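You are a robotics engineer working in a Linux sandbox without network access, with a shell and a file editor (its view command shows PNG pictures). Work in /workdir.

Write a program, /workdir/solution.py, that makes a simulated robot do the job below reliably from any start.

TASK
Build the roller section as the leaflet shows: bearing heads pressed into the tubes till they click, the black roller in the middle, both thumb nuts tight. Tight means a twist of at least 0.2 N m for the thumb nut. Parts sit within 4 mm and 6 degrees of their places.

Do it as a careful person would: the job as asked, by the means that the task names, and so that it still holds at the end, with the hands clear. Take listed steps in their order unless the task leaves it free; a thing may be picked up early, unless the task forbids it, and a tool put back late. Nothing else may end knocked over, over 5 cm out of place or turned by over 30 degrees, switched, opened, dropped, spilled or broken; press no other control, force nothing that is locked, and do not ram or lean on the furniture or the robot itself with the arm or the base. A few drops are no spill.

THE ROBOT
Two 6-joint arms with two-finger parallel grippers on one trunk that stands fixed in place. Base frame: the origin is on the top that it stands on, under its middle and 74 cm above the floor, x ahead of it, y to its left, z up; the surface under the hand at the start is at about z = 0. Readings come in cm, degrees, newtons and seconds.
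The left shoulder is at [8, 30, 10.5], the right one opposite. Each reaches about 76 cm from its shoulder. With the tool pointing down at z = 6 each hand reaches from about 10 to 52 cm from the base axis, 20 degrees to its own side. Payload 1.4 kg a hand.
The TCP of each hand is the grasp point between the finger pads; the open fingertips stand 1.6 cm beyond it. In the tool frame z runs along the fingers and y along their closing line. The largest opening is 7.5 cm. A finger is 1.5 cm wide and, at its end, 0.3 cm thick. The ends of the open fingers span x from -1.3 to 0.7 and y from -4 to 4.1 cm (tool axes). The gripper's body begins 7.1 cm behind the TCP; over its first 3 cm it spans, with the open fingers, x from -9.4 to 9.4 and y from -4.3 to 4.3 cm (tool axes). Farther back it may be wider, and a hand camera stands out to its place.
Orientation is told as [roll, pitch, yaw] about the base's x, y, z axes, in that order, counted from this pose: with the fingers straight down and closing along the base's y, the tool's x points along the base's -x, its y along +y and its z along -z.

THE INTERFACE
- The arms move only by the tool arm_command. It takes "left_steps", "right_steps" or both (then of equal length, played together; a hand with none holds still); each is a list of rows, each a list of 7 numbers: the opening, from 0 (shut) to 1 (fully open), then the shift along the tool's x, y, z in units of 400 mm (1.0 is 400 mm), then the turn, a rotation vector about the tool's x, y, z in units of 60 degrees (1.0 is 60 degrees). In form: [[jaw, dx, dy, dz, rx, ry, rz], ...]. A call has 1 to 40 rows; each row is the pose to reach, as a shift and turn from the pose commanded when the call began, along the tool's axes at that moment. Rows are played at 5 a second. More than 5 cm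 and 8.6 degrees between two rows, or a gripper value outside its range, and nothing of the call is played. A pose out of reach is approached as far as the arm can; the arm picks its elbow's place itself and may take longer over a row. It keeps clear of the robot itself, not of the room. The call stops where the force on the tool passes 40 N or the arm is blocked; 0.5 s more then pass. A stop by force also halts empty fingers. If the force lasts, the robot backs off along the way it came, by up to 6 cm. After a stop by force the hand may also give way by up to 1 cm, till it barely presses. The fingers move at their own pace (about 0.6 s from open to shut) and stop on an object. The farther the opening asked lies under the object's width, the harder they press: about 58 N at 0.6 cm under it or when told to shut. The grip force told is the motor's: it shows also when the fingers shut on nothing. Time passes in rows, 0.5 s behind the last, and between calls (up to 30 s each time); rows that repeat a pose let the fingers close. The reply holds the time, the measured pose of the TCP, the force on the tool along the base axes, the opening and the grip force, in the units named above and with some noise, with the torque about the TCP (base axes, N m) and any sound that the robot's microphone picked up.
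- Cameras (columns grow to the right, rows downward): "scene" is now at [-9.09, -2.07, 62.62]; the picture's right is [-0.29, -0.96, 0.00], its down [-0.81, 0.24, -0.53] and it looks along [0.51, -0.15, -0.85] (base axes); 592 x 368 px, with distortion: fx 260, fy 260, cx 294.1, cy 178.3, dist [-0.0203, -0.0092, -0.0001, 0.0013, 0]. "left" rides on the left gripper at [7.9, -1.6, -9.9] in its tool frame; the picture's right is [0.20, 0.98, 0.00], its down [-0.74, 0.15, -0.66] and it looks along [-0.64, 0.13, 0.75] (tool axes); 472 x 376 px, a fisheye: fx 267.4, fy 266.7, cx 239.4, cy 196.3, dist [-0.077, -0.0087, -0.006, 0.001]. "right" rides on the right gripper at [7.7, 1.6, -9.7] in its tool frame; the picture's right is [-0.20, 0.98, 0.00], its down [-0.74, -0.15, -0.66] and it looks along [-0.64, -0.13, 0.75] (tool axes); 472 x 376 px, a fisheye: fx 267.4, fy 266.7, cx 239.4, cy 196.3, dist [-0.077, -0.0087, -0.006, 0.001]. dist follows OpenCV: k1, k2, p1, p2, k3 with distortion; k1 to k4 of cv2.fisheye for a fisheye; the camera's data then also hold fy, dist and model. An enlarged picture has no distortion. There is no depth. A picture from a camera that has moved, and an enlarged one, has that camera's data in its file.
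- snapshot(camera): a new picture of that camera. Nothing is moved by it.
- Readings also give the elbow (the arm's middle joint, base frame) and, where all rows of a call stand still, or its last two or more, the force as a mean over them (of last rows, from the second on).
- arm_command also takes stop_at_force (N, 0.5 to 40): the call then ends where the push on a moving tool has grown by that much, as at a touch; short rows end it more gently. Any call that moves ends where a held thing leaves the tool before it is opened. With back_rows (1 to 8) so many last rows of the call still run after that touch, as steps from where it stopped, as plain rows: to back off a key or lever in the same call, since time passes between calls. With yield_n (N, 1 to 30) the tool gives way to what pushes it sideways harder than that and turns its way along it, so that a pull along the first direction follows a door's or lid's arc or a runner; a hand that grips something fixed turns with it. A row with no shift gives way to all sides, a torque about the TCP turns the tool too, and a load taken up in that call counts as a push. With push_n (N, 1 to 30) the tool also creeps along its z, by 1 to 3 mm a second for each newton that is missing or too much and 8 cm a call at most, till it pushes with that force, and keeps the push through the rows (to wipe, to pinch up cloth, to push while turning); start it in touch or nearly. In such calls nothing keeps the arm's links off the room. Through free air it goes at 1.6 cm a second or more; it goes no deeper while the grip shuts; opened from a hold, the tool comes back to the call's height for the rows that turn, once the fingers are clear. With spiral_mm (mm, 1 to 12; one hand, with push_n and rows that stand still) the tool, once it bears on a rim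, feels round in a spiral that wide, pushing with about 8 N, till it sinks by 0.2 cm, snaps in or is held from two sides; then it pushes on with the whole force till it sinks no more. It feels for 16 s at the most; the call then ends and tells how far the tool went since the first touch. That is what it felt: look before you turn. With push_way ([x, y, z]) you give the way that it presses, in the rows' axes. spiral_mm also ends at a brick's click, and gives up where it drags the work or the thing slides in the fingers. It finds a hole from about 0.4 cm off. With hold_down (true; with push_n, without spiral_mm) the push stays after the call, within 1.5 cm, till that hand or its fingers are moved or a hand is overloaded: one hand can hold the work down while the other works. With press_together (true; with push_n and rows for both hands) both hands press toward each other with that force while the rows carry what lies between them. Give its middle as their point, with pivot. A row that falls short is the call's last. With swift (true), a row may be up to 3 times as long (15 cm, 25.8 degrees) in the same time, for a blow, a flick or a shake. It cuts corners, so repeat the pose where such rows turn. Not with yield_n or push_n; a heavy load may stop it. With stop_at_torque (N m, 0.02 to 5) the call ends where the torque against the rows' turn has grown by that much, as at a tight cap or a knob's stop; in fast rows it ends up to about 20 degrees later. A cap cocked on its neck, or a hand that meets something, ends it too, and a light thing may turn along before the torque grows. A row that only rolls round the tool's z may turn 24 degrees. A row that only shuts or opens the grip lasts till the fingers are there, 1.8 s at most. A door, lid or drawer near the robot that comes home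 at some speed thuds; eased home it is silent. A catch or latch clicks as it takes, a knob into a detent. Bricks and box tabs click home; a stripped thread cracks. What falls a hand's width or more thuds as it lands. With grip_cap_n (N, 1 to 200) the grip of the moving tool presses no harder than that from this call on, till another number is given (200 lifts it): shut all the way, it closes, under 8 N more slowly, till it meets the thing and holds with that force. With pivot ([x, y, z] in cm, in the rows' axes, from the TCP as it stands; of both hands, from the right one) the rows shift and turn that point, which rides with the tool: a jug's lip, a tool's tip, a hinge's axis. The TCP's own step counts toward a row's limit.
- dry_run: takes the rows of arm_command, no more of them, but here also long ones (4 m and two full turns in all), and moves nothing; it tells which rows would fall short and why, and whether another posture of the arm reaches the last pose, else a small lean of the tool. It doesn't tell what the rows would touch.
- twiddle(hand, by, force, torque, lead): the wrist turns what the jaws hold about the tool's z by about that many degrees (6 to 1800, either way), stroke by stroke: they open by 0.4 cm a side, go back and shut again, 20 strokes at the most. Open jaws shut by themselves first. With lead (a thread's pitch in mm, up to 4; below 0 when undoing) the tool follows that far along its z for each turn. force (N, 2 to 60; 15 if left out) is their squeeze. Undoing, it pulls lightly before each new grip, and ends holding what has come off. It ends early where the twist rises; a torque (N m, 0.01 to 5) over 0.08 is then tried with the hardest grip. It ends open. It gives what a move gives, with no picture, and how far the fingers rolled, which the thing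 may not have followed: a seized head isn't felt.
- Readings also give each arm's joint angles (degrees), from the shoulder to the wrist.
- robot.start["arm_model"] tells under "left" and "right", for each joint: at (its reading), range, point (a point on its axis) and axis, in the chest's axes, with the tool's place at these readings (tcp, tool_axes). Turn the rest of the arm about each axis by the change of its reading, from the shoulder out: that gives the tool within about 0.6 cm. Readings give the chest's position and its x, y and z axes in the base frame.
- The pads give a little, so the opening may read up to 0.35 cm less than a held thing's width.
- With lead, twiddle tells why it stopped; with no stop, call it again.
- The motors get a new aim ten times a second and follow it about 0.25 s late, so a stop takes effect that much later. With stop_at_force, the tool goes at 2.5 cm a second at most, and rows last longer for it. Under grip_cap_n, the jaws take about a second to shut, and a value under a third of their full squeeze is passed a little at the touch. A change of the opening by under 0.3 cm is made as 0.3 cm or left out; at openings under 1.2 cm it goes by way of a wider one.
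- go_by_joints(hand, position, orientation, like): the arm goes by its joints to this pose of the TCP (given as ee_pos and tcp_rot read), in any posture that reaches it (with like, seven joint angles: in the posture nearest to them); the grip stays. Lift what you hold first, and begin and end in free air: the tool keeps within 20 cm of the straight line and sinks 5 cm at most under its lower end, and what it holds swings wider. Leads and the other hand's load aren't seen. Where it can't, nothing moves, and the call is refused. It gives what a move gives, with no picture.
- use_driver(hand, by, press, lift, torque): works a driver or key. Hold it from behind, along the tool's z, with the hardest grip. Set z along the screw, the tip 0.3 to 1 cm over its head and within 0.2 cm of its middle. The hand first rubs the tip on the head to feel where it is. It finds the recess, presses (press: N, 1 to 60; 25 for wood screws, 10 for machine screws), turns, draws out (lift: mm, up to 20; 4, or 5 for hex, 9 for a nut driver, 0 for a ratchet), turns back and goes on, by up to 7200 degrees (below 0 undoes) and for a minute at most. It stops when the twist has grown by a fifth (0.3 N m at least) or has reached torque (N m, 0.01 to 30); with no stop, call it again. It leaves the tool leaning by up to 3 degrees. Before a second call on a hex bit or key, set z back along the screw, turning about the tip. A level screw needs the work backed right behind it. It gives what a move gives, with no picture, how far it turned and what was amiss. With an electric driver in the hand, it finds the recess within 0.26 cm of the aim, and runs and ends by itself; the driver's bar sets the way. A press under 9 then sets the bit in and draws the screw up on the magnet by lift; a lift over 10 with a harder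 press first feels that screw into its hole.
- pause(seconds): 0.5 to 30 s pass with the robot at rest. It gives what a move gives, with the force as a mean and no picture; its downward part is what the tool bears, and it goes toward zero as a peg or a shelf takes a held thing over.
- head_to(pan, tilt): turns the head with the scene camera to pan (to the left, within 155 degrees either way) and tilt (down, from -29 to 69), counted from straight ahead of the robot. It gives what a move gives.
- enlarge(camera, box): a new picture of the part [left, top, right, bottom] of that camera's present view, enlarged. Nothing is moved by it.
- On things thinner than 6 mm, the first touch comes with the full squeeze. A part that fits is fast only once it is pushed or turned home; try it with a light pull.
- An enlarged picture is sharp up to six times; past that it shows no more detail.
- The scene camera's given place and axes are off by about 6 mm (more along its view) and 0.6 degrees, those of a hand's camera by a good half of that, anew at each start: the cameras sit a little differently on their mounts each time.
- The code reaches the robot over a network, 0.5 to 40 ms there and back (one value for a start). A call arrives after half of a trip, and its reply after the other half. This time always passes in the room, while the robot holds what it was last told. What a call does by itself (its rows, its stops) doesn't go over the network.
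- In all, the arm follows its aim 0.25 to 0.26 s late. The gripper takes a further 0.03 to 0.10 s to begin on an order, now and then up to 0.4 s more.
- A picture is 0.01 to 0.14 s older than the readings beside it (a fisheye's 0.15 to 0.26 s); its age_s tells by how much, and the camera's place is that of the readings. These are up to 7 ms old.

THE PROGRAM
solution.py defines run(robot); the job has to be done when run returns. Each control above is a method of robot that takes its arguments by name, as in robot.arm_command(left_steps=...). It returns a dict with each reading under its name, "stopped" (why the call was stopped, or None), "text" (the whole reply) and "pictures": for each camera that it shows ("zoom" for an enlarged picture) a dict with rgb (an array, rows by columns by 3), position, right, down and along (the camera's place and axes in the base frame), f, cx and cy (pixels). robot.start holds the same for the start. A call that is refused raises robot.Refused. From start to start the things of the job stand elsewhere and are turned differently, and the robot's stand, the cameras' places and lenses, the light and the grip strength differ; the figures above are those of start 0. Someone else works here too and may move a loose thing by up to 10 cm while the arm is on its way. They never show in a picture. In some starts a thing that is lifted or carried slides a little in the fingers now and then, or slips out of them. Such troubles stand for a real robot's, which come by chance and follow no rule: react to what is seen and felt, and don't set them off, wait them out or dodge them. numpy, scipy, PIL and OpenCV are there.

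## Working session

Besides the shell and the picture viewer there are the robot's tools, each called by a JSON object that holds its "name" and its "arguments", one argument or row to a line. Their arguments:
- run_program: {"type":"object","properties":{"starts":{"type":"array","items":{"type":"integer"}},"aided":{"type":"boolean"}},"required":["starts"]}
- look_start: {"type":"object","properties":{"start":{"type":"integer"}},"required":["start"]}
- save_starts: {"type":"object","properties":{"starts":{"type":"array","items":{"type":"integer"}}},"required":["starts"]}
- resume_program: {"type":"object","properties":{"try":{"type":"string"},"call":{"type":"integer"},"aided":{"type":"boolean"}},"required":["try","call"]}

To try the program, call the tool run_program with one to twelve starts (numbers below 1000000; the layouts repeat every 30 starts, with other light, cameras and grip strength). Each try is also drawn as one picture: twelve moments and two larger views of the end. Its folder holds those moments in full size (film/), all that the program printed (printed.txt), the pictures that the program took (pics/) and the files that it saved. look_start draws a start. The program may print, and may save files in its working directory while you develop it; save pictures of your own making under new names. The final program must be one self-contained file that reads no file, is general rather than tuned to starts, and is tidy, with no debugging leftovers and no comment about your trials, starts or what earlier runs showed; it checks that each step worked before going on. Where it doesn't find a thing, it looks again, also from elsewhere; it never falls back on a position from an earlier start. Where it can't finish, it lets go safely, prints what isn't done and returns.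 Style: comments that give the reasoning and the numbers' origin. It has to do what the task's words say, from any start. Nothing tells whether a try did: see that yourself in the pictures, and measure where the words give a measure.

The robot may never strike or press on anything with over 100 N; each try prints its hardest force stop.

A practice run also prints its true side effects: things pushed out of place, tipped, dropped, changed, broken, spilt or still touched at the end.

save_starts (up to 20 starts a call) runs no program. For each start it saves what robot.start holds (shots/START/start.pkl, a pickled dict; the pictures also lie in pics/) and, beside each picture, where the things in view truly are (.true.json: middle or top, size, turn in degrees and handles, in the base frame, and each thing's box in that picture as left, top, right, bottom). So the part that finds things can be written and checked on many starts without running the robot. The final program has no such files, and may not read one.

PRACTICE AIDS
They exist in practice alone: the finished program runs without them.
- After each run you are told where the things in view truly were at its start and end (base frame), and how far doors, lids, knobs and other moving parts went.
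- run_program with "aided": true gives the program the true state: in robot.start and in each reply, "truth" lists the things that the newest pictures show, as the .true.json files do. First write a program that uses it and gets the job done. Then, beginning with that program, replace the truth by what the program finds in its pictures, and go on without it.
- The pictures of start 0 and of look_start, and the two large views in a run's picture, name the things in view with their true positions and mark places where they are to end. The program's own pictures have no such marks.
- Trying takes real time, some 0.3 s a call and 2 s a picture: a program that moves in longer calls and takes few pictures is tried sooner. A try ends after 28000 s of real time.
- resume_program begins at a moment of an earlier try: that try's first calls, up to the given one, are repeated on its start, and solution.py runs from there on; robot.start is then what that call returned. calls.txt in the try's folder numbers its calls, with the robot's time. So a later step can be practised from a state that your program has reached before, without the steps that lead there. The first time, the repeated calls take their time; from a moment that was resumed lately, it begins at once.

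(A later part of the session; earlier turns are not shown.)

```bash
cd /workdir && cat src/p7*.py
```

```text
# ---------------------------------------------------------------- the work place

FLAT_DOUBT = spread(.8, (.7, .7, 2))
# What a survey looks for, large and telling things first: the ways each may lie, a match's doubt, and the floor.
SOUGHT = {BLOCK: ([pose()], spread((.7, .7, .1), .3), BOARD_TOP),
          **{shape: (KINDS[shape].ways, KINDS[shape].doubt, BOARD_TOP / 2)
             for shape in (*BLACK[::-1], *STEEL[::-1], GUIDE, HEAD, NUT)},
          BOARD: (attitudes((0,), 1, rolls=range(0, 180, 3)), FLAT_DOUBT, 0)}
LOOKOUTS = [(x, y, 0) for x in (38, 20) for y in (25, -35, -5, 45, -55)]


def blocks(*boxes):
    return Thing(Shape([box(*ranges) for ranges in boxes], pitch=9), pose())


class Cell:
    """The robot, its calibration and what it knows of the things before it."""

    def __init__(self, robot):
        self.robot, self.reply = robot, robot.start
        self.left, self.right = self.arms = [Arm(self, hand) for hand in ('left', 'right')]
        self.frame, self.things, self.cradles, self.decoys = None, [], [], []
        self.missing = [BLOCK, BLACK[0]] + 2 * [STEEL[0], GUIDE, NUT, BOARD] + 6 * [HEAD]
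        self.fixtures = [Thing(Shape([rod(4.5, (0, 60))], pitch=9), pose())]      # the camera's mast
        self.fixtures += [Thing(Shape([box((-4, 4), (-10.5, 10.5), (0, .8))], pitch=9), arm.read.foot)
                          for arm in self.arms]
        # Till the top has been seen, all of it counts as full, and its far side as walled off.
        self.leaflet = blocks(((52, 70), (-60, 60), (0, 30)))
        self.clutter, self.bare = [blocks(((15, 56), (-60, 60), (0, 7)))], np.zeros((0, 4))
        self.scene, self.scene_lens = None, None
        self.moved, self.heard, self.setbacks = False, '', 0

    def call(self, name, **arguments):
        try:
            reply = getattr(self.robot, name)(**arguments)
        except self.robot.Refused as refusal:
            raise Setback(f'{name} was refused: {refusal}') from refusal
        self.heard += reply.get('heard') or ''
        if 'left_ee_pos' in reply:
            self.reply, self.moved = reply, name != 'pause'
            for arm in self.arms:
                arm.sense()
        return reply

    def other(self, arm):
        return self.right if arm is self.left else self.left

    def holder(self, thing):
        return next((arm for arm in self.arms if arm.held is thing), None)

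    def all_of(self, *shapes):
        return [thing for thing in self.things if thing.shape in shapes]

    def surroundings(self, *but):
        return [thing for thing in self.things + self.fixtures + self.clutter + [self.leaflet] if thing not in but]

    def body(self, arm):
        return [Cloud(part) for part in np.split(arm.balls(), [2 * len(FINGER), len(arm.true.hand_balls(0))])]

    def obstacles(self, arm, *but):
        return self.surroundings(arm.held, *but) + self.body(self.other(arm))

    def balls(self):
        return np.vstack([arm.balls() for arm in self.arms])

    def travel(self, arm, q, margin=2.):
        """Go to a posture; the other arm, unless it is at work, first makes way if it is near."""
        other = self.other(arm)
        if not other.busy and arm.room(q[None], self.body(other), far=12, top=False)[0] < 10:
            other.park()
        arm.travel(q, margin)

    # Pictures.

    def look(self, arm, box=None):
        """A view by the hand's camera, enlarged if a box is given."""
        if self.moved:
            self.call('pause', seconds=.5)      # a picture is up to 0.26 s old, and the arm 0.25 s late
        if box is None:
            picture = self.call('snapshot', camera=arm.hand)['pictures'][arm.hand]
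        else:
            picture = self.call('enlarge', camera=arm.hand, box=[int(c) for c in box])['pictures']['zoom']
        return View(picture, arm.camera(), self.balls())

    def close_up(self, arm, points, margin=1.3):
        """A view of some points by the hand's camera, enlarged as far as they allow."""
        local = carry(inverse(arm.camera()), points)
        pixels = arm.lens.pixels(local)
        pixels = pixels[arm.lens.covers(pixels)]
        if not len(pixels):
            return self.look(arm)
        half = (pixels.max(0) - pixels.min(0)) / 2 + margin * arm.lens.focal / norm(local).mean()
        half = np.maximum(half, max(half.max() * .6, 35))
        corners = np.clip((pixels.max(0) + pixels.min(0)) / 2 + np.outer((-1, 1), half), 0, arm.lens.size)
        return self.look(arm, None if half.max() > 150 else corners.ravel())

    def survey(self):
        """The whole top, four times enlarged, with both arms out of the way."""
        if self.scene is None:
            self.call('head_to', pan=0, tilt=55)
            picture = self.call('snapshot', camera='scene')['pictures']['scene']
            self.scene, self.scene_lens = camera_pose(picture), Lens(picture)
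        for arm in sorted(self.arms, key=lambda arm: -arm.tool()[2, 3]):
            arm.park()
        corners = np.array([(x, y, z) for x in (14, 52) for y in (-60, 48) for z in (0, 6)])
        pixels = self.scene_lens.pixels(carry(inverse(self.scene), corners))
        left, top = (pixels.min(0) + pixels.max(0)) / 2 - (2 * 142, 88)
        tiles = [self.call('enlarge', camera='scene', box=[u, v, u + 146, v + 92])['pictures']['zoom']
                 for u in range(int(np.clip(left, 0, 20)), 450, 142) for v in (int(top), int(top) + 88)]
        return View(stitched(tiles), self.scene, self.balls())

    def vantages(self, arm, points, distances, slant, share=1.):
        """Postures in which the hand's camera shows a share of some points, at most `slant` off the vertical."""
        low, high = (arm.true.limits + (8 * DEG, -8 * DEG)).T
        q = RANDOM.uniform(np.maximum(low, np.array([-90, -20, -60, -70, -60, -110]) * DEG),
                           np.minimum(high, np.array([90, 70, 70, 110, 60, 110]) * DEG), (100000, 6))
        eyes = arm.true.forward(q) @ arm.true.mount
        toward = eyes[:, :3, 3] - points.mean(0)
        keep = (norm(toward) > distances[0]) & (norm(toward) < distances[1]) & (angle(toward, Z) < slant)
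        local = carry(inverse(eyes[keep]), points)
        pixels = arm.lens.pixels(local)
        # The hand fills the picture's lower part.
        q = q[keep][(arm.lens.covers(pixels) & (local[..., 2] > 5) & (pixels[..., 1] < 225)).mean(1) >= share][:400]
        return q[arm.room(q, self.surroundings(arm.held), far=5) > 4]

    # Keeping track of things.

    def sight(self, view, thing, cov):
        """A thing's pose in a view. Where it matches poorly near its known pose, a wider range is tried too."""
        others = [other for other in self.things if other is not thing]
        sight = fit(view, thing.shape, thing.T, cov, others)
        for wider, penalty in ((1, 0), (9, .07), (9, .07)):
            if sight.edges < .9:
                rival = fit(view, thing.shape, thing.T, wider * cov, others)
                sight = rival if rival.score - penalty > sight.score else sight
        note('  sight', thing.name, sight.edges, sight.colour, sight.count,
             gap(sight.T, thing.T)[:3], angle(sight.T[:3, 2], thing.T[:3, 2]) / DEG, true_error(thing, sight.T))
        return sight

    def stands(self, view, thing, within=.8):
        """Whether a view shows a thing where it is thought to be."""
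        sight = self.sight(view, thing, spread(.3, 1 if thing.shape.size > 10 else 4))
        ends = thing.shape.ends if thing.kind else np.array([thing.shape.low, thing.shape.high])
        return sight.score > SURE - .1 and norm(carry(sight.T, ends) - carry(thing.T, ends)).max() < within

    def lose(self, thing):
        self.things.remove(thing)
        self.missing.append(thing.shape)
        if thing.shape is BOARD:
            self.cradles = []

    def take_stock(self):
        """See in a survey whether all is where it is thought to be, and look for what is not."""
        view, first = self.survey(), self.frame is None
        if first or not self.stands(view, self.frame, .25):
            self.find_frame(view)
        if first:
            leaning = [spin(Z, yaw * DEG) @ spin(Y, LEAFLET_LEAN * DEG) for yaw in range(-15, 16, 2)]
            for foot in find(view, LEAFLET_FOOT, leaning, 1, self.things, spread((1, 1, .15), (.3, .5, 2)), 0):
                self.leaflet = Thing(LEAFLET, foot.T) if foot.score > SURE else self.leaflet
        for thing in list(self.things):
            in_view = not self.holder(thing) and view.shows(thing.T, thing.shape.skin, []).mean() > .7
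            if thing is not self.frame and in_view and not self.stands(view, thing):
                self.lose(thing)
        found = self.find_missing(view, SOUGHT)
        if first:
            level(view, [self.frame] + self.all_of(BOARD), self.things + [self.leaflet])
            self.scene = view.T
        for thing in found:
            if thing.kind:
                set_down(thing, view.T[:3, 3], self.all_of(BOARD))
        if not any(arm.held for arm in self.arms):      # a loaded hand hides some of the top
            self.map_top(view)
        # A tube that lies level on a board has not rolled off, so it lies in its cradle.
        self.cradles += [tube.T for tube in self.all_of(*STEEL, *BLACK)
                         if tube in found and abs(tube.T[2, 2]) < .1 and abs(tube.T[2, 3] - TUBE_RADIUS - BOARD_TOP) < .5
                         and all(norm(tube.T[:3, 3] - cradle[:3, 3]) > 4 for cradle in self.cradles)]

    def find_frame(self, view):
        """Its x axis is to point away from the left arm; once it holds parts, they tell its ends apart."""
        shape = self.frame.shape if self.frame else FRAME
        ways = attitudes((0,), 1, rolls=range(0, 180 if shape is FRAME else 360, 3))
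        found = find(view, shape, ways, 1, [], spread((.8, .8, .05), (.1, .1, 2)) if self.frame else FLAT_DOUBT, FEET)
        if not found or found[0].score < SURE:
            raise Setback('the frame is not in sight')
        if shape is FRAME and found[0].T[:3, 0] @ (1, -.3, 0) < 0:
            found[0].T = found[0].T @ spin(Z, np.pi)
        self.things = found + [thing for thing in self.things if thing is not self.frame]
        self.frame = found[0]
        note('frame', self.frame.score, self.frame.T[:3, 3], self.frame.T[:3, 0])

    def find_missing(self, view, shapes, least=SURE):
        """Search a view for the missing things of some shapes; returns those found."""
        found = []
        for shape in shapes:
            if shape in self.missing:
                ways, doubt, floor = SOUGHT[shape]
                decoys = [decoy for decoy in self.decoys if decoy.shape is shape]
                known = self.things + decoys + [self.leaflet] * (self.leaflet.shape is LEAFLET)
                for thing in find(view, shape, ways, self.missing.count(shape), known, doubt, floor):
                    note('found', thing.name, thing.score, thing.middle(), true_error(thing) if thing.kind else '')
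                    if thing.score > least:
                        self.missing.remove(shape)
                        self.things.append(thing)
                        found.append(thing)
        return found

    def look_around(self, shape, places):
        """Search for a missing part from above, with a hand's camera, at one place after the other."""
        for place in np.array(places, float):
            arm = min(self.arms, key=lambda arm: norm(place - arm.true.foot[:3, 3]) + 25 * bool(arm.held))
            patch = place + 9 * circle(8)
            postures = self.vantages(arm, patch, (24, 34), 40 * DEG)
            if len(postures):
                self.travel(arm, postures[norm(postures - arm.q()).argmin()])
                view, found = self.close_up(arm, patch, 4), None
                for thing in self.find_missing(view, [shape]):
                    set_down(thing, view.T[:3, 3], self.all_of(BOARD))
                    found = thing
                if found:
                    return found
        return None

    def map_top(self, view):
        """Note where the top is bare, and fill what is neither bare nor known with balls, as low heaps."""
        points = np.dstack([GRID, 0 * GRID[..., 0]])[::2, ::2]
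        pixels = view.project(pose(), points)
        bare = view.sample(view.colours['top'], pixels) & view.lens.covers(pixels)
        heaped = ~bare & (points[..., 0] > 12)
        heaped[heaped] = view.shows(pose(), points[heaped], self.things + [self.leaflet], near=True)
        room, height = (2 * GRID_STEP * cv2.distanceTransform(np.uint8(mask), cv2.DIST_L2, 5)
                        for mask in (cv2.medianBlur(np.uint8(bare), 3), heaped))
        self.bare = np.dstack([points, room])[::4, ::4].reshape(-1, 4)
        heaps = np.dstack([points, np.minimum(height - .5, 6)])[::3, ::3].reshape(-1, 4)
        kept = np.zeros((1, 4))
        for ball in heaps[np.argsort(-heaps[:, 3])][:np.sum(heaps[:, 3] > 1)]:
            if (norm(kept[:, :3] - ball[:3]) - .7 * kept[:, 3]).min() > 0:
                kept = np.vstack([kept, ball])
        self.clutter = [Cloud(kept[side]) for side in (kept[:, 1] > 0, kept[:, 1] <= 0) if side.any()]

    # Calibration.

    def calibrate(self, arm, count=8):
        """Find an arm's errors from pictures that its camera takes of the frame, whose pose is known."""
        frame, records, doubt = self.frame, [], np.diag(ARM_DOUBT ** 2)

        def misplaced(errors, motors, way, seen):
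            arm.set_errors(errors)
            q = motors + arm.bend(motors + errors[:6], way)
            return gap(arm.true.forward(q) @ arm.true.mount @ seen, frame.T)

        def residuals(errors):
            weights, *rest = map(np.array, zip(*records))
            return np.r_[errors / ARM_DOUBT, np.einsum('nij,nj->ni', weights, misplaced(errors, *rest)).ravel()]

        arm.set_errors(0 * ARM_DOUBT)
        for q in self.viewpoints(arm, count):
            arm.travel(q, 3.5)
            view, errors, motors = self.look(arm), arm.errors, arm.motors
            effect = slopes(lambda e: misplaced(e, motors, arm.way, inverse(view.T) @ frame.T), errors)
            cov = 1.5 * effect @ doubt @ effect.T + spread(.15, .3)
            others = [thing for thing in self.things if thing is not frame]
            sight = max((fit(view, FRAME, frame.T, cov, others) for _ in range(3)), key=lambda sight: sight.score)
            sight = fit(view, FRAME, sight.T, spread(1, 3), others, search=False)
            note('cal', arm.hand, sight.edges, sight.count, gap(sight.T, frame.T))
            if sight.edges > .55:
                # Beyond the fit, the joints' play leaves about 0.04 cm and 0.1 degrees unexplained.
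                weight = np.linalg.inv(np.linalg.cholesky(sight.cov + spread(.04, .1)))
                records.append((weight, motors, arm.way, inverse(view.T) @ sight.T))
                solved = least_squares(residuals, errors, loss='soft_l1', x_scale=ARM_DOUBT, max_nfev=12)
                errors, doubt = solved.x, np.linalg.inv(solved.jac.T @ solved.jac)
            arm.set_errors(errors)
        note('errors', arm.hand, errors / np.r_[[DEG] * 6, [1] * 3, [DEG] * 3, [1] * 3, [DEG] * 3], solved.fun[len(errors):].std())
        if len(records) < count - 2 or solved.fun[len(errors):].std() > 2:
            raise Setback(f'the {arm.hand} camera\'s pictures of the frame do not agree')
        if not self.stands(self.survey(), frame, .25):
            raise Setback('the frame was moved while it was looked at')
        arm.calibrated = True

    def viewpoints(self, arm, count):
        """Postures with the frame in clear view that together tell most about the arm's errors."""
        corners = np.array([(x, y, WALL_TOP) for x in (-FRAME_END, -4, 4, FRAME_END) for y in (-WALL_OUT, WALL_OUT)])
        q = self.vantages(arm, carry(self.frame.T, corners), (18, 36), 58 * DEG, .75)
        if len(q) < count:
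            raise Setback(f'the {arm.hand} camera cannot be brought to look at the frame')
        seen = inverse(arm.true.forward(q) @ arm.true.mount) @ self.frame.T

        def misplaced(errors):
            arm.set_errors(errors)
            return gap(arm.true.forward(q + arm.bend(q, 0)) @ arm.true.mount @ seen, self.frame.T)

        errors = arm.errors
        effects = slopes(misplaced, errors) * ARM_DOUBT / np.r_[[.06] * 3, [.15 * DEG] * 3][:, None]
        arm.set_errors(errors)
        known, chosen = np.eye(len(errors)), []
        for _ in range(count):
            gains = np.linalg.slogdet(known + np.swapaxes(effects, 1, 2) @ effects)[1]
            gains[chosen] = 0
            chosen.append(gains.argmax())
            known += effects[chosen[-1]].T @ effects[chosen[-1]]
        tour = [arm.q()]
        while chosen:
            chosen.sort(key=lambda i: -np.abs(q[i] - tour[-1]).max())
            tour.append(q[chosen.pop()])
        return tour[1:]
```

```bash
cd /workdir && cat src/p8*.py
```

```text
# ---------------------------------------------------------------- picking and placing

STAND_OFF = 5       # a hand stops this far before a grasp, looks, and then comes straight
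LEEWAY = 1.2        # the fingers open at least this much wider than a thing
PAD_GIVE = .15      # the opening reads about this much less than a held thing's width
LIFT = STUD_TOP - WALL_TOP + .5     # frees a part even from a stud


def backed(tool, by):
    return tool @ pose(-by * Z)


def strain(q, slack):
    """How awkward postures are: best are joints in mid range and an elbow that is not stretched."""
    cost = (4 * np.maximum(1 - slack / (15 * DEG), 0) + (q[..., 4] / .9) ** 2 + (q[..., 5] / 2.2) ** 2
            + np.maximum(-q[..., 2] / .3 - 1.5, 0))
    return np.where(slack > 4 * DEG, cost, np.inf)


class Goal:
    """Poses, any of which will do for a thing, and the arms that may bring it there from `lift` above.

    `drawback(arm, q, tools)` is a further cost of doing the work in some postures.
    """

    def __init__(self, poses, arms, lift, drawback=None, in_the_way=(), costs=0):
        self.poses, self.arms, self.lift = poses.reshape(-1, 4, 4), arms, lift
        self.drawback, self.in_the_way = drawback, list(in_the_way)
        self.costs = np.broadcast_to(costs, poses.shape[:-2]).ravel()


class Hands(Cell):
    """Getting things into a hand with a grasp that suits what is to be done, and putting them down."""

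    def rate(self, arm, thing, goal, grasps=None):
        """For each grasp, the cost of the best of the goal's poses, and that pose."""
        grasps = grasps or thing.kind.grasps
        tools = goal.poses[:, None] @ grasps.poses
        q = arm.true.backward(tools)
        costs = np.full(q.shape[:2], np.inf)
        rows, columns = np.nonzero(arm.true.slack(q) > 4 * DEG)
        if len(rows):
            tools, q = tools[rows, columns], q[rows, columns]
            back, above = (arm.true.backward(T) for T in (backed(tools, STAND_OFF), shifted(tools, goal.lift * Z)))
            cost = strain(q, np.min([arm.true.slack(each) for each in (q, back, above)], 0)) + goal.costs[rows]
            cost += goal.drawback(arm, q, tools) if goal.drawback else 0
            best = np.argsort(cost)[:min(3500, np.isfinite(cost).sum())]
            obstacles = self.surroundings(arm.held, thing) + goal.in_the_way
            least_room = .1 - .1 * self.setbacks      # a finger that brushes something is better than giving up
            for width in set(grasps.widths):
                some, room = best[grasps.widths[columns[best]] == width], 1.2
                for postures, wider, near in ((q, LEEWAY, obstacles), (back, LEEWAY, obstacles), (q, 0, goal.in_the_way)):
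                    room = np.minimum(room, arm.room(postures[some], near, width + wider, far=1.2))
                    some, room = some[room > least_room], room[room > least_room]
                costs[rows[some], columns[some]] = cost[some] + 3 * (1.2 - room) ** 2
        return costs.min(0) + grasps.costs, goal.poses[costs.argmin(0)]

    def rate_held(self, arm, goal):
        grasp = Grasps([inverse(arm.grip)], [arm.held_width + PAD_GIVE], [0])
        costs, poses = self.rate(arm, arm.held, goal, grasp)
        return costs[0], poses[0]

    def lying(self, thing, T=None):
        return Goal((thing.T if T is None else T) @ thing.kind.turns, self.arms, 3)

    def move(self, arm, tool):
        self.travel(arm, arm.true.backward(tool))

    # Looking closely.

    def locate(self, view, thing, cov):
        """Correct a thing's pose by a hand's view, if that shows it; a round thing keeps its turn about its axis."""
        sight = self.sight(view, thing, cov)
        twins = [other for other in self.all_of(thing.shape) if other is not thing]
        if not sight.clear or any(norm(twin.T[:3, 3] - sight.T[:3, 3]) < 1.5 for twin in twins):
            return False
        thing.T = sight.T if thing.shape is GUIDE else nearest_turn(sight.T, thing.T)
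        holder = self.holder(thing)
        if holder:
            holder.grip = inverse(holder.tool()) @ thing.T
        return True

    def check_grip(self, arm, view=None):
        """See how a thing sits in the fingers: centred between them, but perhaps slid or turned."""
        thing = arm.held
        if arm.has_lost():
            raise Setback(f'the {thing.name} has left the fingers')
        lever = np.eye(6)
        lever[:3, 3:] = np.cross(np.eye(3), arm.tool()[:3, 3] - thing.T[:3, 3])     # it turns about the pads
        self.locate(view or self.close_up(arm, thing.skin()), thing,
                    lever @ spread((.5, .15, .5), (2, 8, 2), arm.tool()) @ lever.T)

    def find_again(self, thing):
        """Look from above for a thing that is not where it was; someone may have moved it by 10 cm."""
        self.lose(thing)
        found = self.look_around(thing.shape, [thing.middle()])
        if not found:
            self.decoys.append(thing)
            raise Setback(f'the {thing.name} is not where it was seen')
        self.things[self.things.index(found)], thing.T = thing, found.T

    def in_stock(self, *shapes):
        """The known parts of some shapes; if there are none, all of the top is searched."""
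        for shape in shapes:
            if not self.all_of(*shapes) and shape in self.missing:
                for arm in self.arms:
                    self.free(arm)
                self.take_stock()
                if not self.all_of(shape) and not self.look_around(shape, LOOKOUTS):
                    self.decoys = []        # one of them may have been the real thing after all
                    self.find_missing(self.survey(), [shape], SURE - .2)
        if not self.all_of(*shapes):
            raise Setback(f'no {KINDS[shapes[0]].name} is in sight')
        return self.all_of(*shapes)

    # Single moves.

    def widest(self, arm, tool, width, thing):
        """The widest opening that leaves the fingers room."""
        q, obstacles = arm.true.backward(tool[None]), self.obstacles(arm, thing)
        openings = np.minimum(width + np.array([2.4, 1.8, LEEWAY]), OPEN)
        return openings[np.argmax([arm.room(q, obstacles, opening, far=.6)[0] for opening in openings])]

    def take(self, arm, thing, grasp, width):
        """From the stand-off, close the fingers on a thing."""
        tool = thing.T @ grasp
        arm.opening = self.widest(arm, tool, width, thing)
        arm.slide(backed(tool, 2.5))
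        arm.slide(tool, .15)
        arm.settle(tool, within=.15, tries=3, upright=1)
        off = (inverse(arm.tool()) @ tool)[1, 3]
        arm.jaws(0)
        note('  took', thing.name, arm.width(), width, gap(arm.tool(), tool)[:3])
        if abs(arm.width() + PAD_GIVE - width) > .4:
            self.let_go(arm, thing, width)
            raise Setback(f'the fingers missed the {thing.name}')
        arm.held, arm.held_width, arm.grip = thing, arm.width(), pose(-off * Y) @ inverse(arm.tool()) @ thing.T

    def let_go(self, arm, thing, width=None):
        """Open and draw back along the fingers."""
        arm.held = None
        arm.relax()
        arm.jaws(self.widest(arm, arm.tool(), width or arm.held_width + PAD_GIVE, thing))
        arm.draw_off(-STAND_OFF * arm.tool()[:3, 2])

    def pick(self, arm, thing, uses):
        """Pick a thing up with the grasp that is best now and, by the costs `uses`, later.

        If it lies too far from where it was thought to be, the hand stays empty and its pose is corrected.
        """
        costs, poses = self.rate(arm, thing, self.lying(thing))
        best = np.argmin(costs + uses)
        grasp = thing.kind.grasps.only([best])
        thing.T = planned = poses[best]
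        note('pick', arm.hand, thing.name, thing.middle(), costs[best], uses[best], grasp.poses[0][:3, 3], grasp.poses[0][:3, 2])
        arm.opening = min(grasp.widths[0] + 3.5, OPEN)
        self.move(arm, backed(planned @ grasp.poses[0], STAND_OFF))
        large = thing.shape.size > 10       # a survey tells the turn of a large thing well, but not where it ends
        if not self.locate(self.close_up(arm, thing.skin()), thing,
                           spread((.7, .7, 1.3), 4, thing.T) if large else spread(.7, 10)):
            return self.find_again(thing)
        moved = norm(thing.skin() - carry(planned, thing.shape.skin)).max()
        if moved < .5 or moved < 2 and self.rate(arm, thing, Goal(thing.T, [arm], 3), grasp)[0][0] < costs[best] + 2.5:
            self.take(arm, thing, grasp.poses[0], grasp.widths[0])
            arm.draw_off(LIFT * Z, .15)
            self.check_grip(arm)

    def hover(self, arm, goal):
        """Carry what a hand holds to above the goal's best pose, and return that pose."""
        cost, T = self.rate_held(arm, goal)
        if np.isinf(cost):
            raise Setback(f'the {arm.held.name} cannot be set down as it is held')
        note('hover', arm.hand, arm.held.name, cost, T[:3, 3], T[:3, 2], (T @ inverse(arm.grip))[:3, 2])
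        self.move(arm, shifted(T, goal.lift * Z) @ inverse(arm.grip))
        return T

    def lower(self, arm, goal):
        """Set what a hand holds down on the top or in a cradle, and keep hold of it."""
        T = self.hover(arm, goal)
        self.check_grip(arm)
        ends = carry(arm.grip, arm.held.shape.ends)
        arm.slide(shifted(T, 1.2 * Z) @ inverse(arm.grip), .15)
        arm.settle(shifted(T, .8 * Z) @ inverse(arm.grip), ends, within=.2, tries=3)
        arm.slide(shifted(T, -.25 * Z) @ inverse(arm.grip), .1)       # the top's height is known to about that

    def put_down(self, arm, goal):
        self.lower(arm, goal)
        self.let_go(arm, arm.held)

    def plan_meeting(self, giver, taker, uses):
        """The giver's posture, and the taker's grasp and width, for passing a thing over; None if there is none."""
        thing = giver.held
        grasps, turns = thing.kind.grasps, thing.kind.turns
        choices = RANDOM.permutation(np.argwhere(np.tile(np.isfinite(uses), (len(turns), 1))))[:900]
        holds, widths = turns[choices[:, 0]] @ grasps.poses[choices[:, 1]], grasps.widths[choices[:, 1]]
        fist, room = Cloud(giver.true.hand_balls(giver.width() + LEEWAY / 2)), np.ones(len(holds))
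        for i, (hold, width) in enumerate(zip(holds, widths)):
            balls = taker.true.hand_balls(width + LEEWAY / 2)
            room[i] = min((fist.distance(carry(giver.grip @ hold, balls[:, :3])) - balls[:, 3]).min(), 1)
        costs = uses[choices[:, 1]] + 4 * (1 - room) ** 2
        keep = np.flatnonzero(room > .25)[np.argsort(costs[room > .25])][:200]
        # The hands meet between the arms, high enough to be clear of all that stands on the top.
        first = RANDOM.uniform(*(giver.true.limits + (15 * DEG, -15 * DEG)).T, (150000, 6))
        tools = giver.true.forward(first)
        near = (np.abs(tools[:, :3, 3] - (27, 0, 19)) < (10, 10, 4)).all(1) & (tools[:, 2, 2] < .2)
        first, tools = first[near][:500], tools[near][:500]
        second = taker.true.backward(tools[:, None] @ giver.grip @ holds[keep])
        total = strain(first, giver.true.slack(first))[:, None] + strain(second, taker.true.slack(second)) + costs[keep]
        obstacles = self.surroundings(thing)
        for i, j in zip(*np.unravel_index(np.argsort(total, None)[:min(150, np.isfinite(total).sum())], total.shape)):
            mine, theirs = (np.array([q, arm.true.backward(backed(arm.true.forward(q), STAND_OFF))])
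                            for arm, q in ((giver, first[i]), (taker, second[i, j])))
            links = Cloud(giver.true.balls(first[i], 0)[2 * len(FINGER):] + (0, 0, 0, 1))
            if (min(giver.true.slack(mine).min(), taker.true.slack(theirs).min()) > 8 * DEG
                    and giver.room(mine, obstacles, None, thing.shape, giver.grip).min() > 2
                    and taker.room(theirs, obstacles + [links], widths[keep[j]]).min() > 1):
                note('hand over', giver.hand, thing.name, total[i, j], room[keep[j]], first[i] / DEG, second[i, j] / DEG, holds[keep[j]][:3, 3], holds[keep[j]][:3, 2])
                return first[i], holds[keep[j]], widths[keep[j]]
        return None

    def hand_over(self, giver, uses):
        """Pass a thing to the other hand in the air, if that can take it with a grasp of finite `uses`."""
        thing, taker = giver.held, self.other(giver)
        meeting = self.plan_meeting(giver, taker, uses)
        if meeting is None:
            return False
        q, hold, width = meeting
        self.travel(giver, q)
        self.check_grip(giver)
        giver.busy, taker.opening = True, min(width + 3.5, OPEN)
        self.move(taker, backed(thing.T @ hold, STAND_OFF))
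        self.locate(self.close_up(taker, thing.skin()), thing, spread(.4, 2))
        self.take(taker, thing, hold, width)
        giver.busy, giver.held = False, None
        taker.push(0 * Z)       # it takes up the weight
        self.let_go(giver, thing)
        self.check_grip(taker)
        return True

    # Choosing the moves.

    def spots(self, room, radii, count):
        """Bare places on the top, best those at the given distances from the left and right arms' feet."""
        spots = self.bare[self.bare[:, 3] > room, :3]
        for thing in self.things + self.fixtures:
            if not self.holder(thing):
                spots = spots[thing.distance(spots + Z) > room]
        costs = sum((norm(spots - arm.true.foot[:3, 3]) - radius) ** 2 for arm, radius in zip(self.arms, radii))
        chosen = []
        for spot in spots[np.argsort(costs)]:
            if len(chosen) < count and all(norm(spot - other) > 3.5 for other in chosen):
                chosen.append(spot)
        return chosen

    def rests(self, thing, uses=None):
        """Where to put a thing down so that it can be picked up for a use, given by its costs by arm and grasp.

        A rest that does not lead to the use at once counts 25; of these, the most upright is a step toward it.
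        """
        others = self.surroundings(thing)

        def vacant(T):
            skin = carry(T, thing.shape.skin)
            return all(other.distance(skin).min() > (-.4 if other in self.all_of(BOARD) else .8) for other in others)

        places = [(resting(thing.shape, way, spot, 0), cost) for spot in self.spots(3.5, (33, 33), 4)
                  for ways, cost in thing.kind.rests for way in ways]
        places = [(T, cost) for T, cost in places if vacant(T)]
        if thing.shape in STEEL + BLACK:
            for cradle in self.cradles:
                for flip in FLIPS:
                    places += [(T, 0) for T in cradle @ flip @ pose(np.outer((0, -1.5, 1.5), Z)) if vacant(T)][:1]
        if not places:
            raise Setback(f'there is no place to put the {thing.name}')
        costs = [cost + min([25] + [(self.rate(arm, thing, self.lying(thing, T))[0] + use).min()
                                    for arm, use in (uses or {}).items()]) for T, cost in places]
        return Goal(np.array([T for T, _ in places])[:, None] @ thing.kind.turns, self.arms, 3, costs=np.c_[costs])

    def free(self, arm):
        if arm.held:
            self.put_down(arm, self.rests(arm.held))

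    def regrasp(self, holder, uses):
        """Bring a held thing nearer to a use, by way of the other hand or of the top."""
        thing, other = holder.held, self.other(holder)
        rest = self.rests(thing, uses)
        cost = self.rate_held(holder, rest)[0]
        if other in uses and not other.held and cost > uses[other].min() + 12 and self.hand_over(holder, uses[other]):
            return
        if np.isfinite(cost):
            return self.put_down(holder, rest)
        self.free(other)
        if not self.hand_over(holder, self.rate(other, thing, rest)[0]):
            raise Setback(f'the {thing.name} cannot be turned')

    def fetch(self, thing, goal, pick=True):
        """Get a thing into a hand that can bring it to the goal, and return that arm.

        Without `pick` it is only made to lie so that one grasp serves both ends.
        """
        costs = {arm: self.rate(arm, thing, goal)[0] for arm in goal.arms}
        least = np.min(list(costs.values()))
        if np.isinf(least):
            raise Setback(f'no hand can bring the {thing.name} to its place')
        for limit in least + np.arange(3, 9, .5):       # the longer it takes, the poorer a grasp will do
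            uses = {arm: np.where(cost < limit, cost, np.inf) for arm, cost in costs.items()}
            holder = self.holder(thing)
            if holder:
                if holder in uses and self.rate_held(holder, goal)[0] < limit + 1:
                    return holder
                self.regrasp(holder, uses)
                continue
            picks = {arm: self.rate(arm, thing, self.lying(thing))[0] for arm in self.arms}
            if np.isinf(list(picks.values())).all():
                raise Setback(f'no hand can get at the {thing.name}')
            if all(np.isinf(picks[arm] + use).all() for arm, use in uses.items()):
                rest = self.rests(thing, uses)
                uses = {arm: np.minimum(self.rate(arm, thing, rest)[0], 40) for arm in self.arms}
            elif not pick:
                return None
            arm = min(uses, key=lambda arm: (picks[arm] + uses[arm]).min())
            if arm.held:
                self.free(arm)
            else:
                self.pick(arm, thing, uses[arm])
        raise Setback(f'the {thing.name} could not be fetched')

    def handiest(self, shape, goal):
        """The loose thing of a shape that is in a hand, or else easiest to bring to a goal."""
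        things = self.in_stock(shape)
        uses = {arm: np.minimum(self.rate(arm, things[0], goal)[0], 30) for arm in goal.arms}
        return min(things, key=lambda thing: -1 if self.holder(thing) else min(
            (self.rate(arm, thing, self.lying(thing))[0] + use).min() for arm, use in uses.items()))

    def withdraw(self):
        """After a setback, take the hands out of whatever they are in, the upper one first."""
        for arm in sorted(self.arms, key=lambda arm: -arm.tool()[2, 3]):
            arm.busy = False
            if arm.held and arm.has_lost():
                self.lose(arm.held)
                arm.held = None
            arm.relax()
            if arm.held:
                arm.draw_off(LIFT * Z)
            elif arm.room(arm.q()[None], self.obstacles(arm))[0] < 2:
                arm.jaws(max(arm.opening, arm.width() + LEEWAY * (arm.opening == 0)))
                arm.draw_off(-STAND_OFF * arm.tool()[:3, 2])
```

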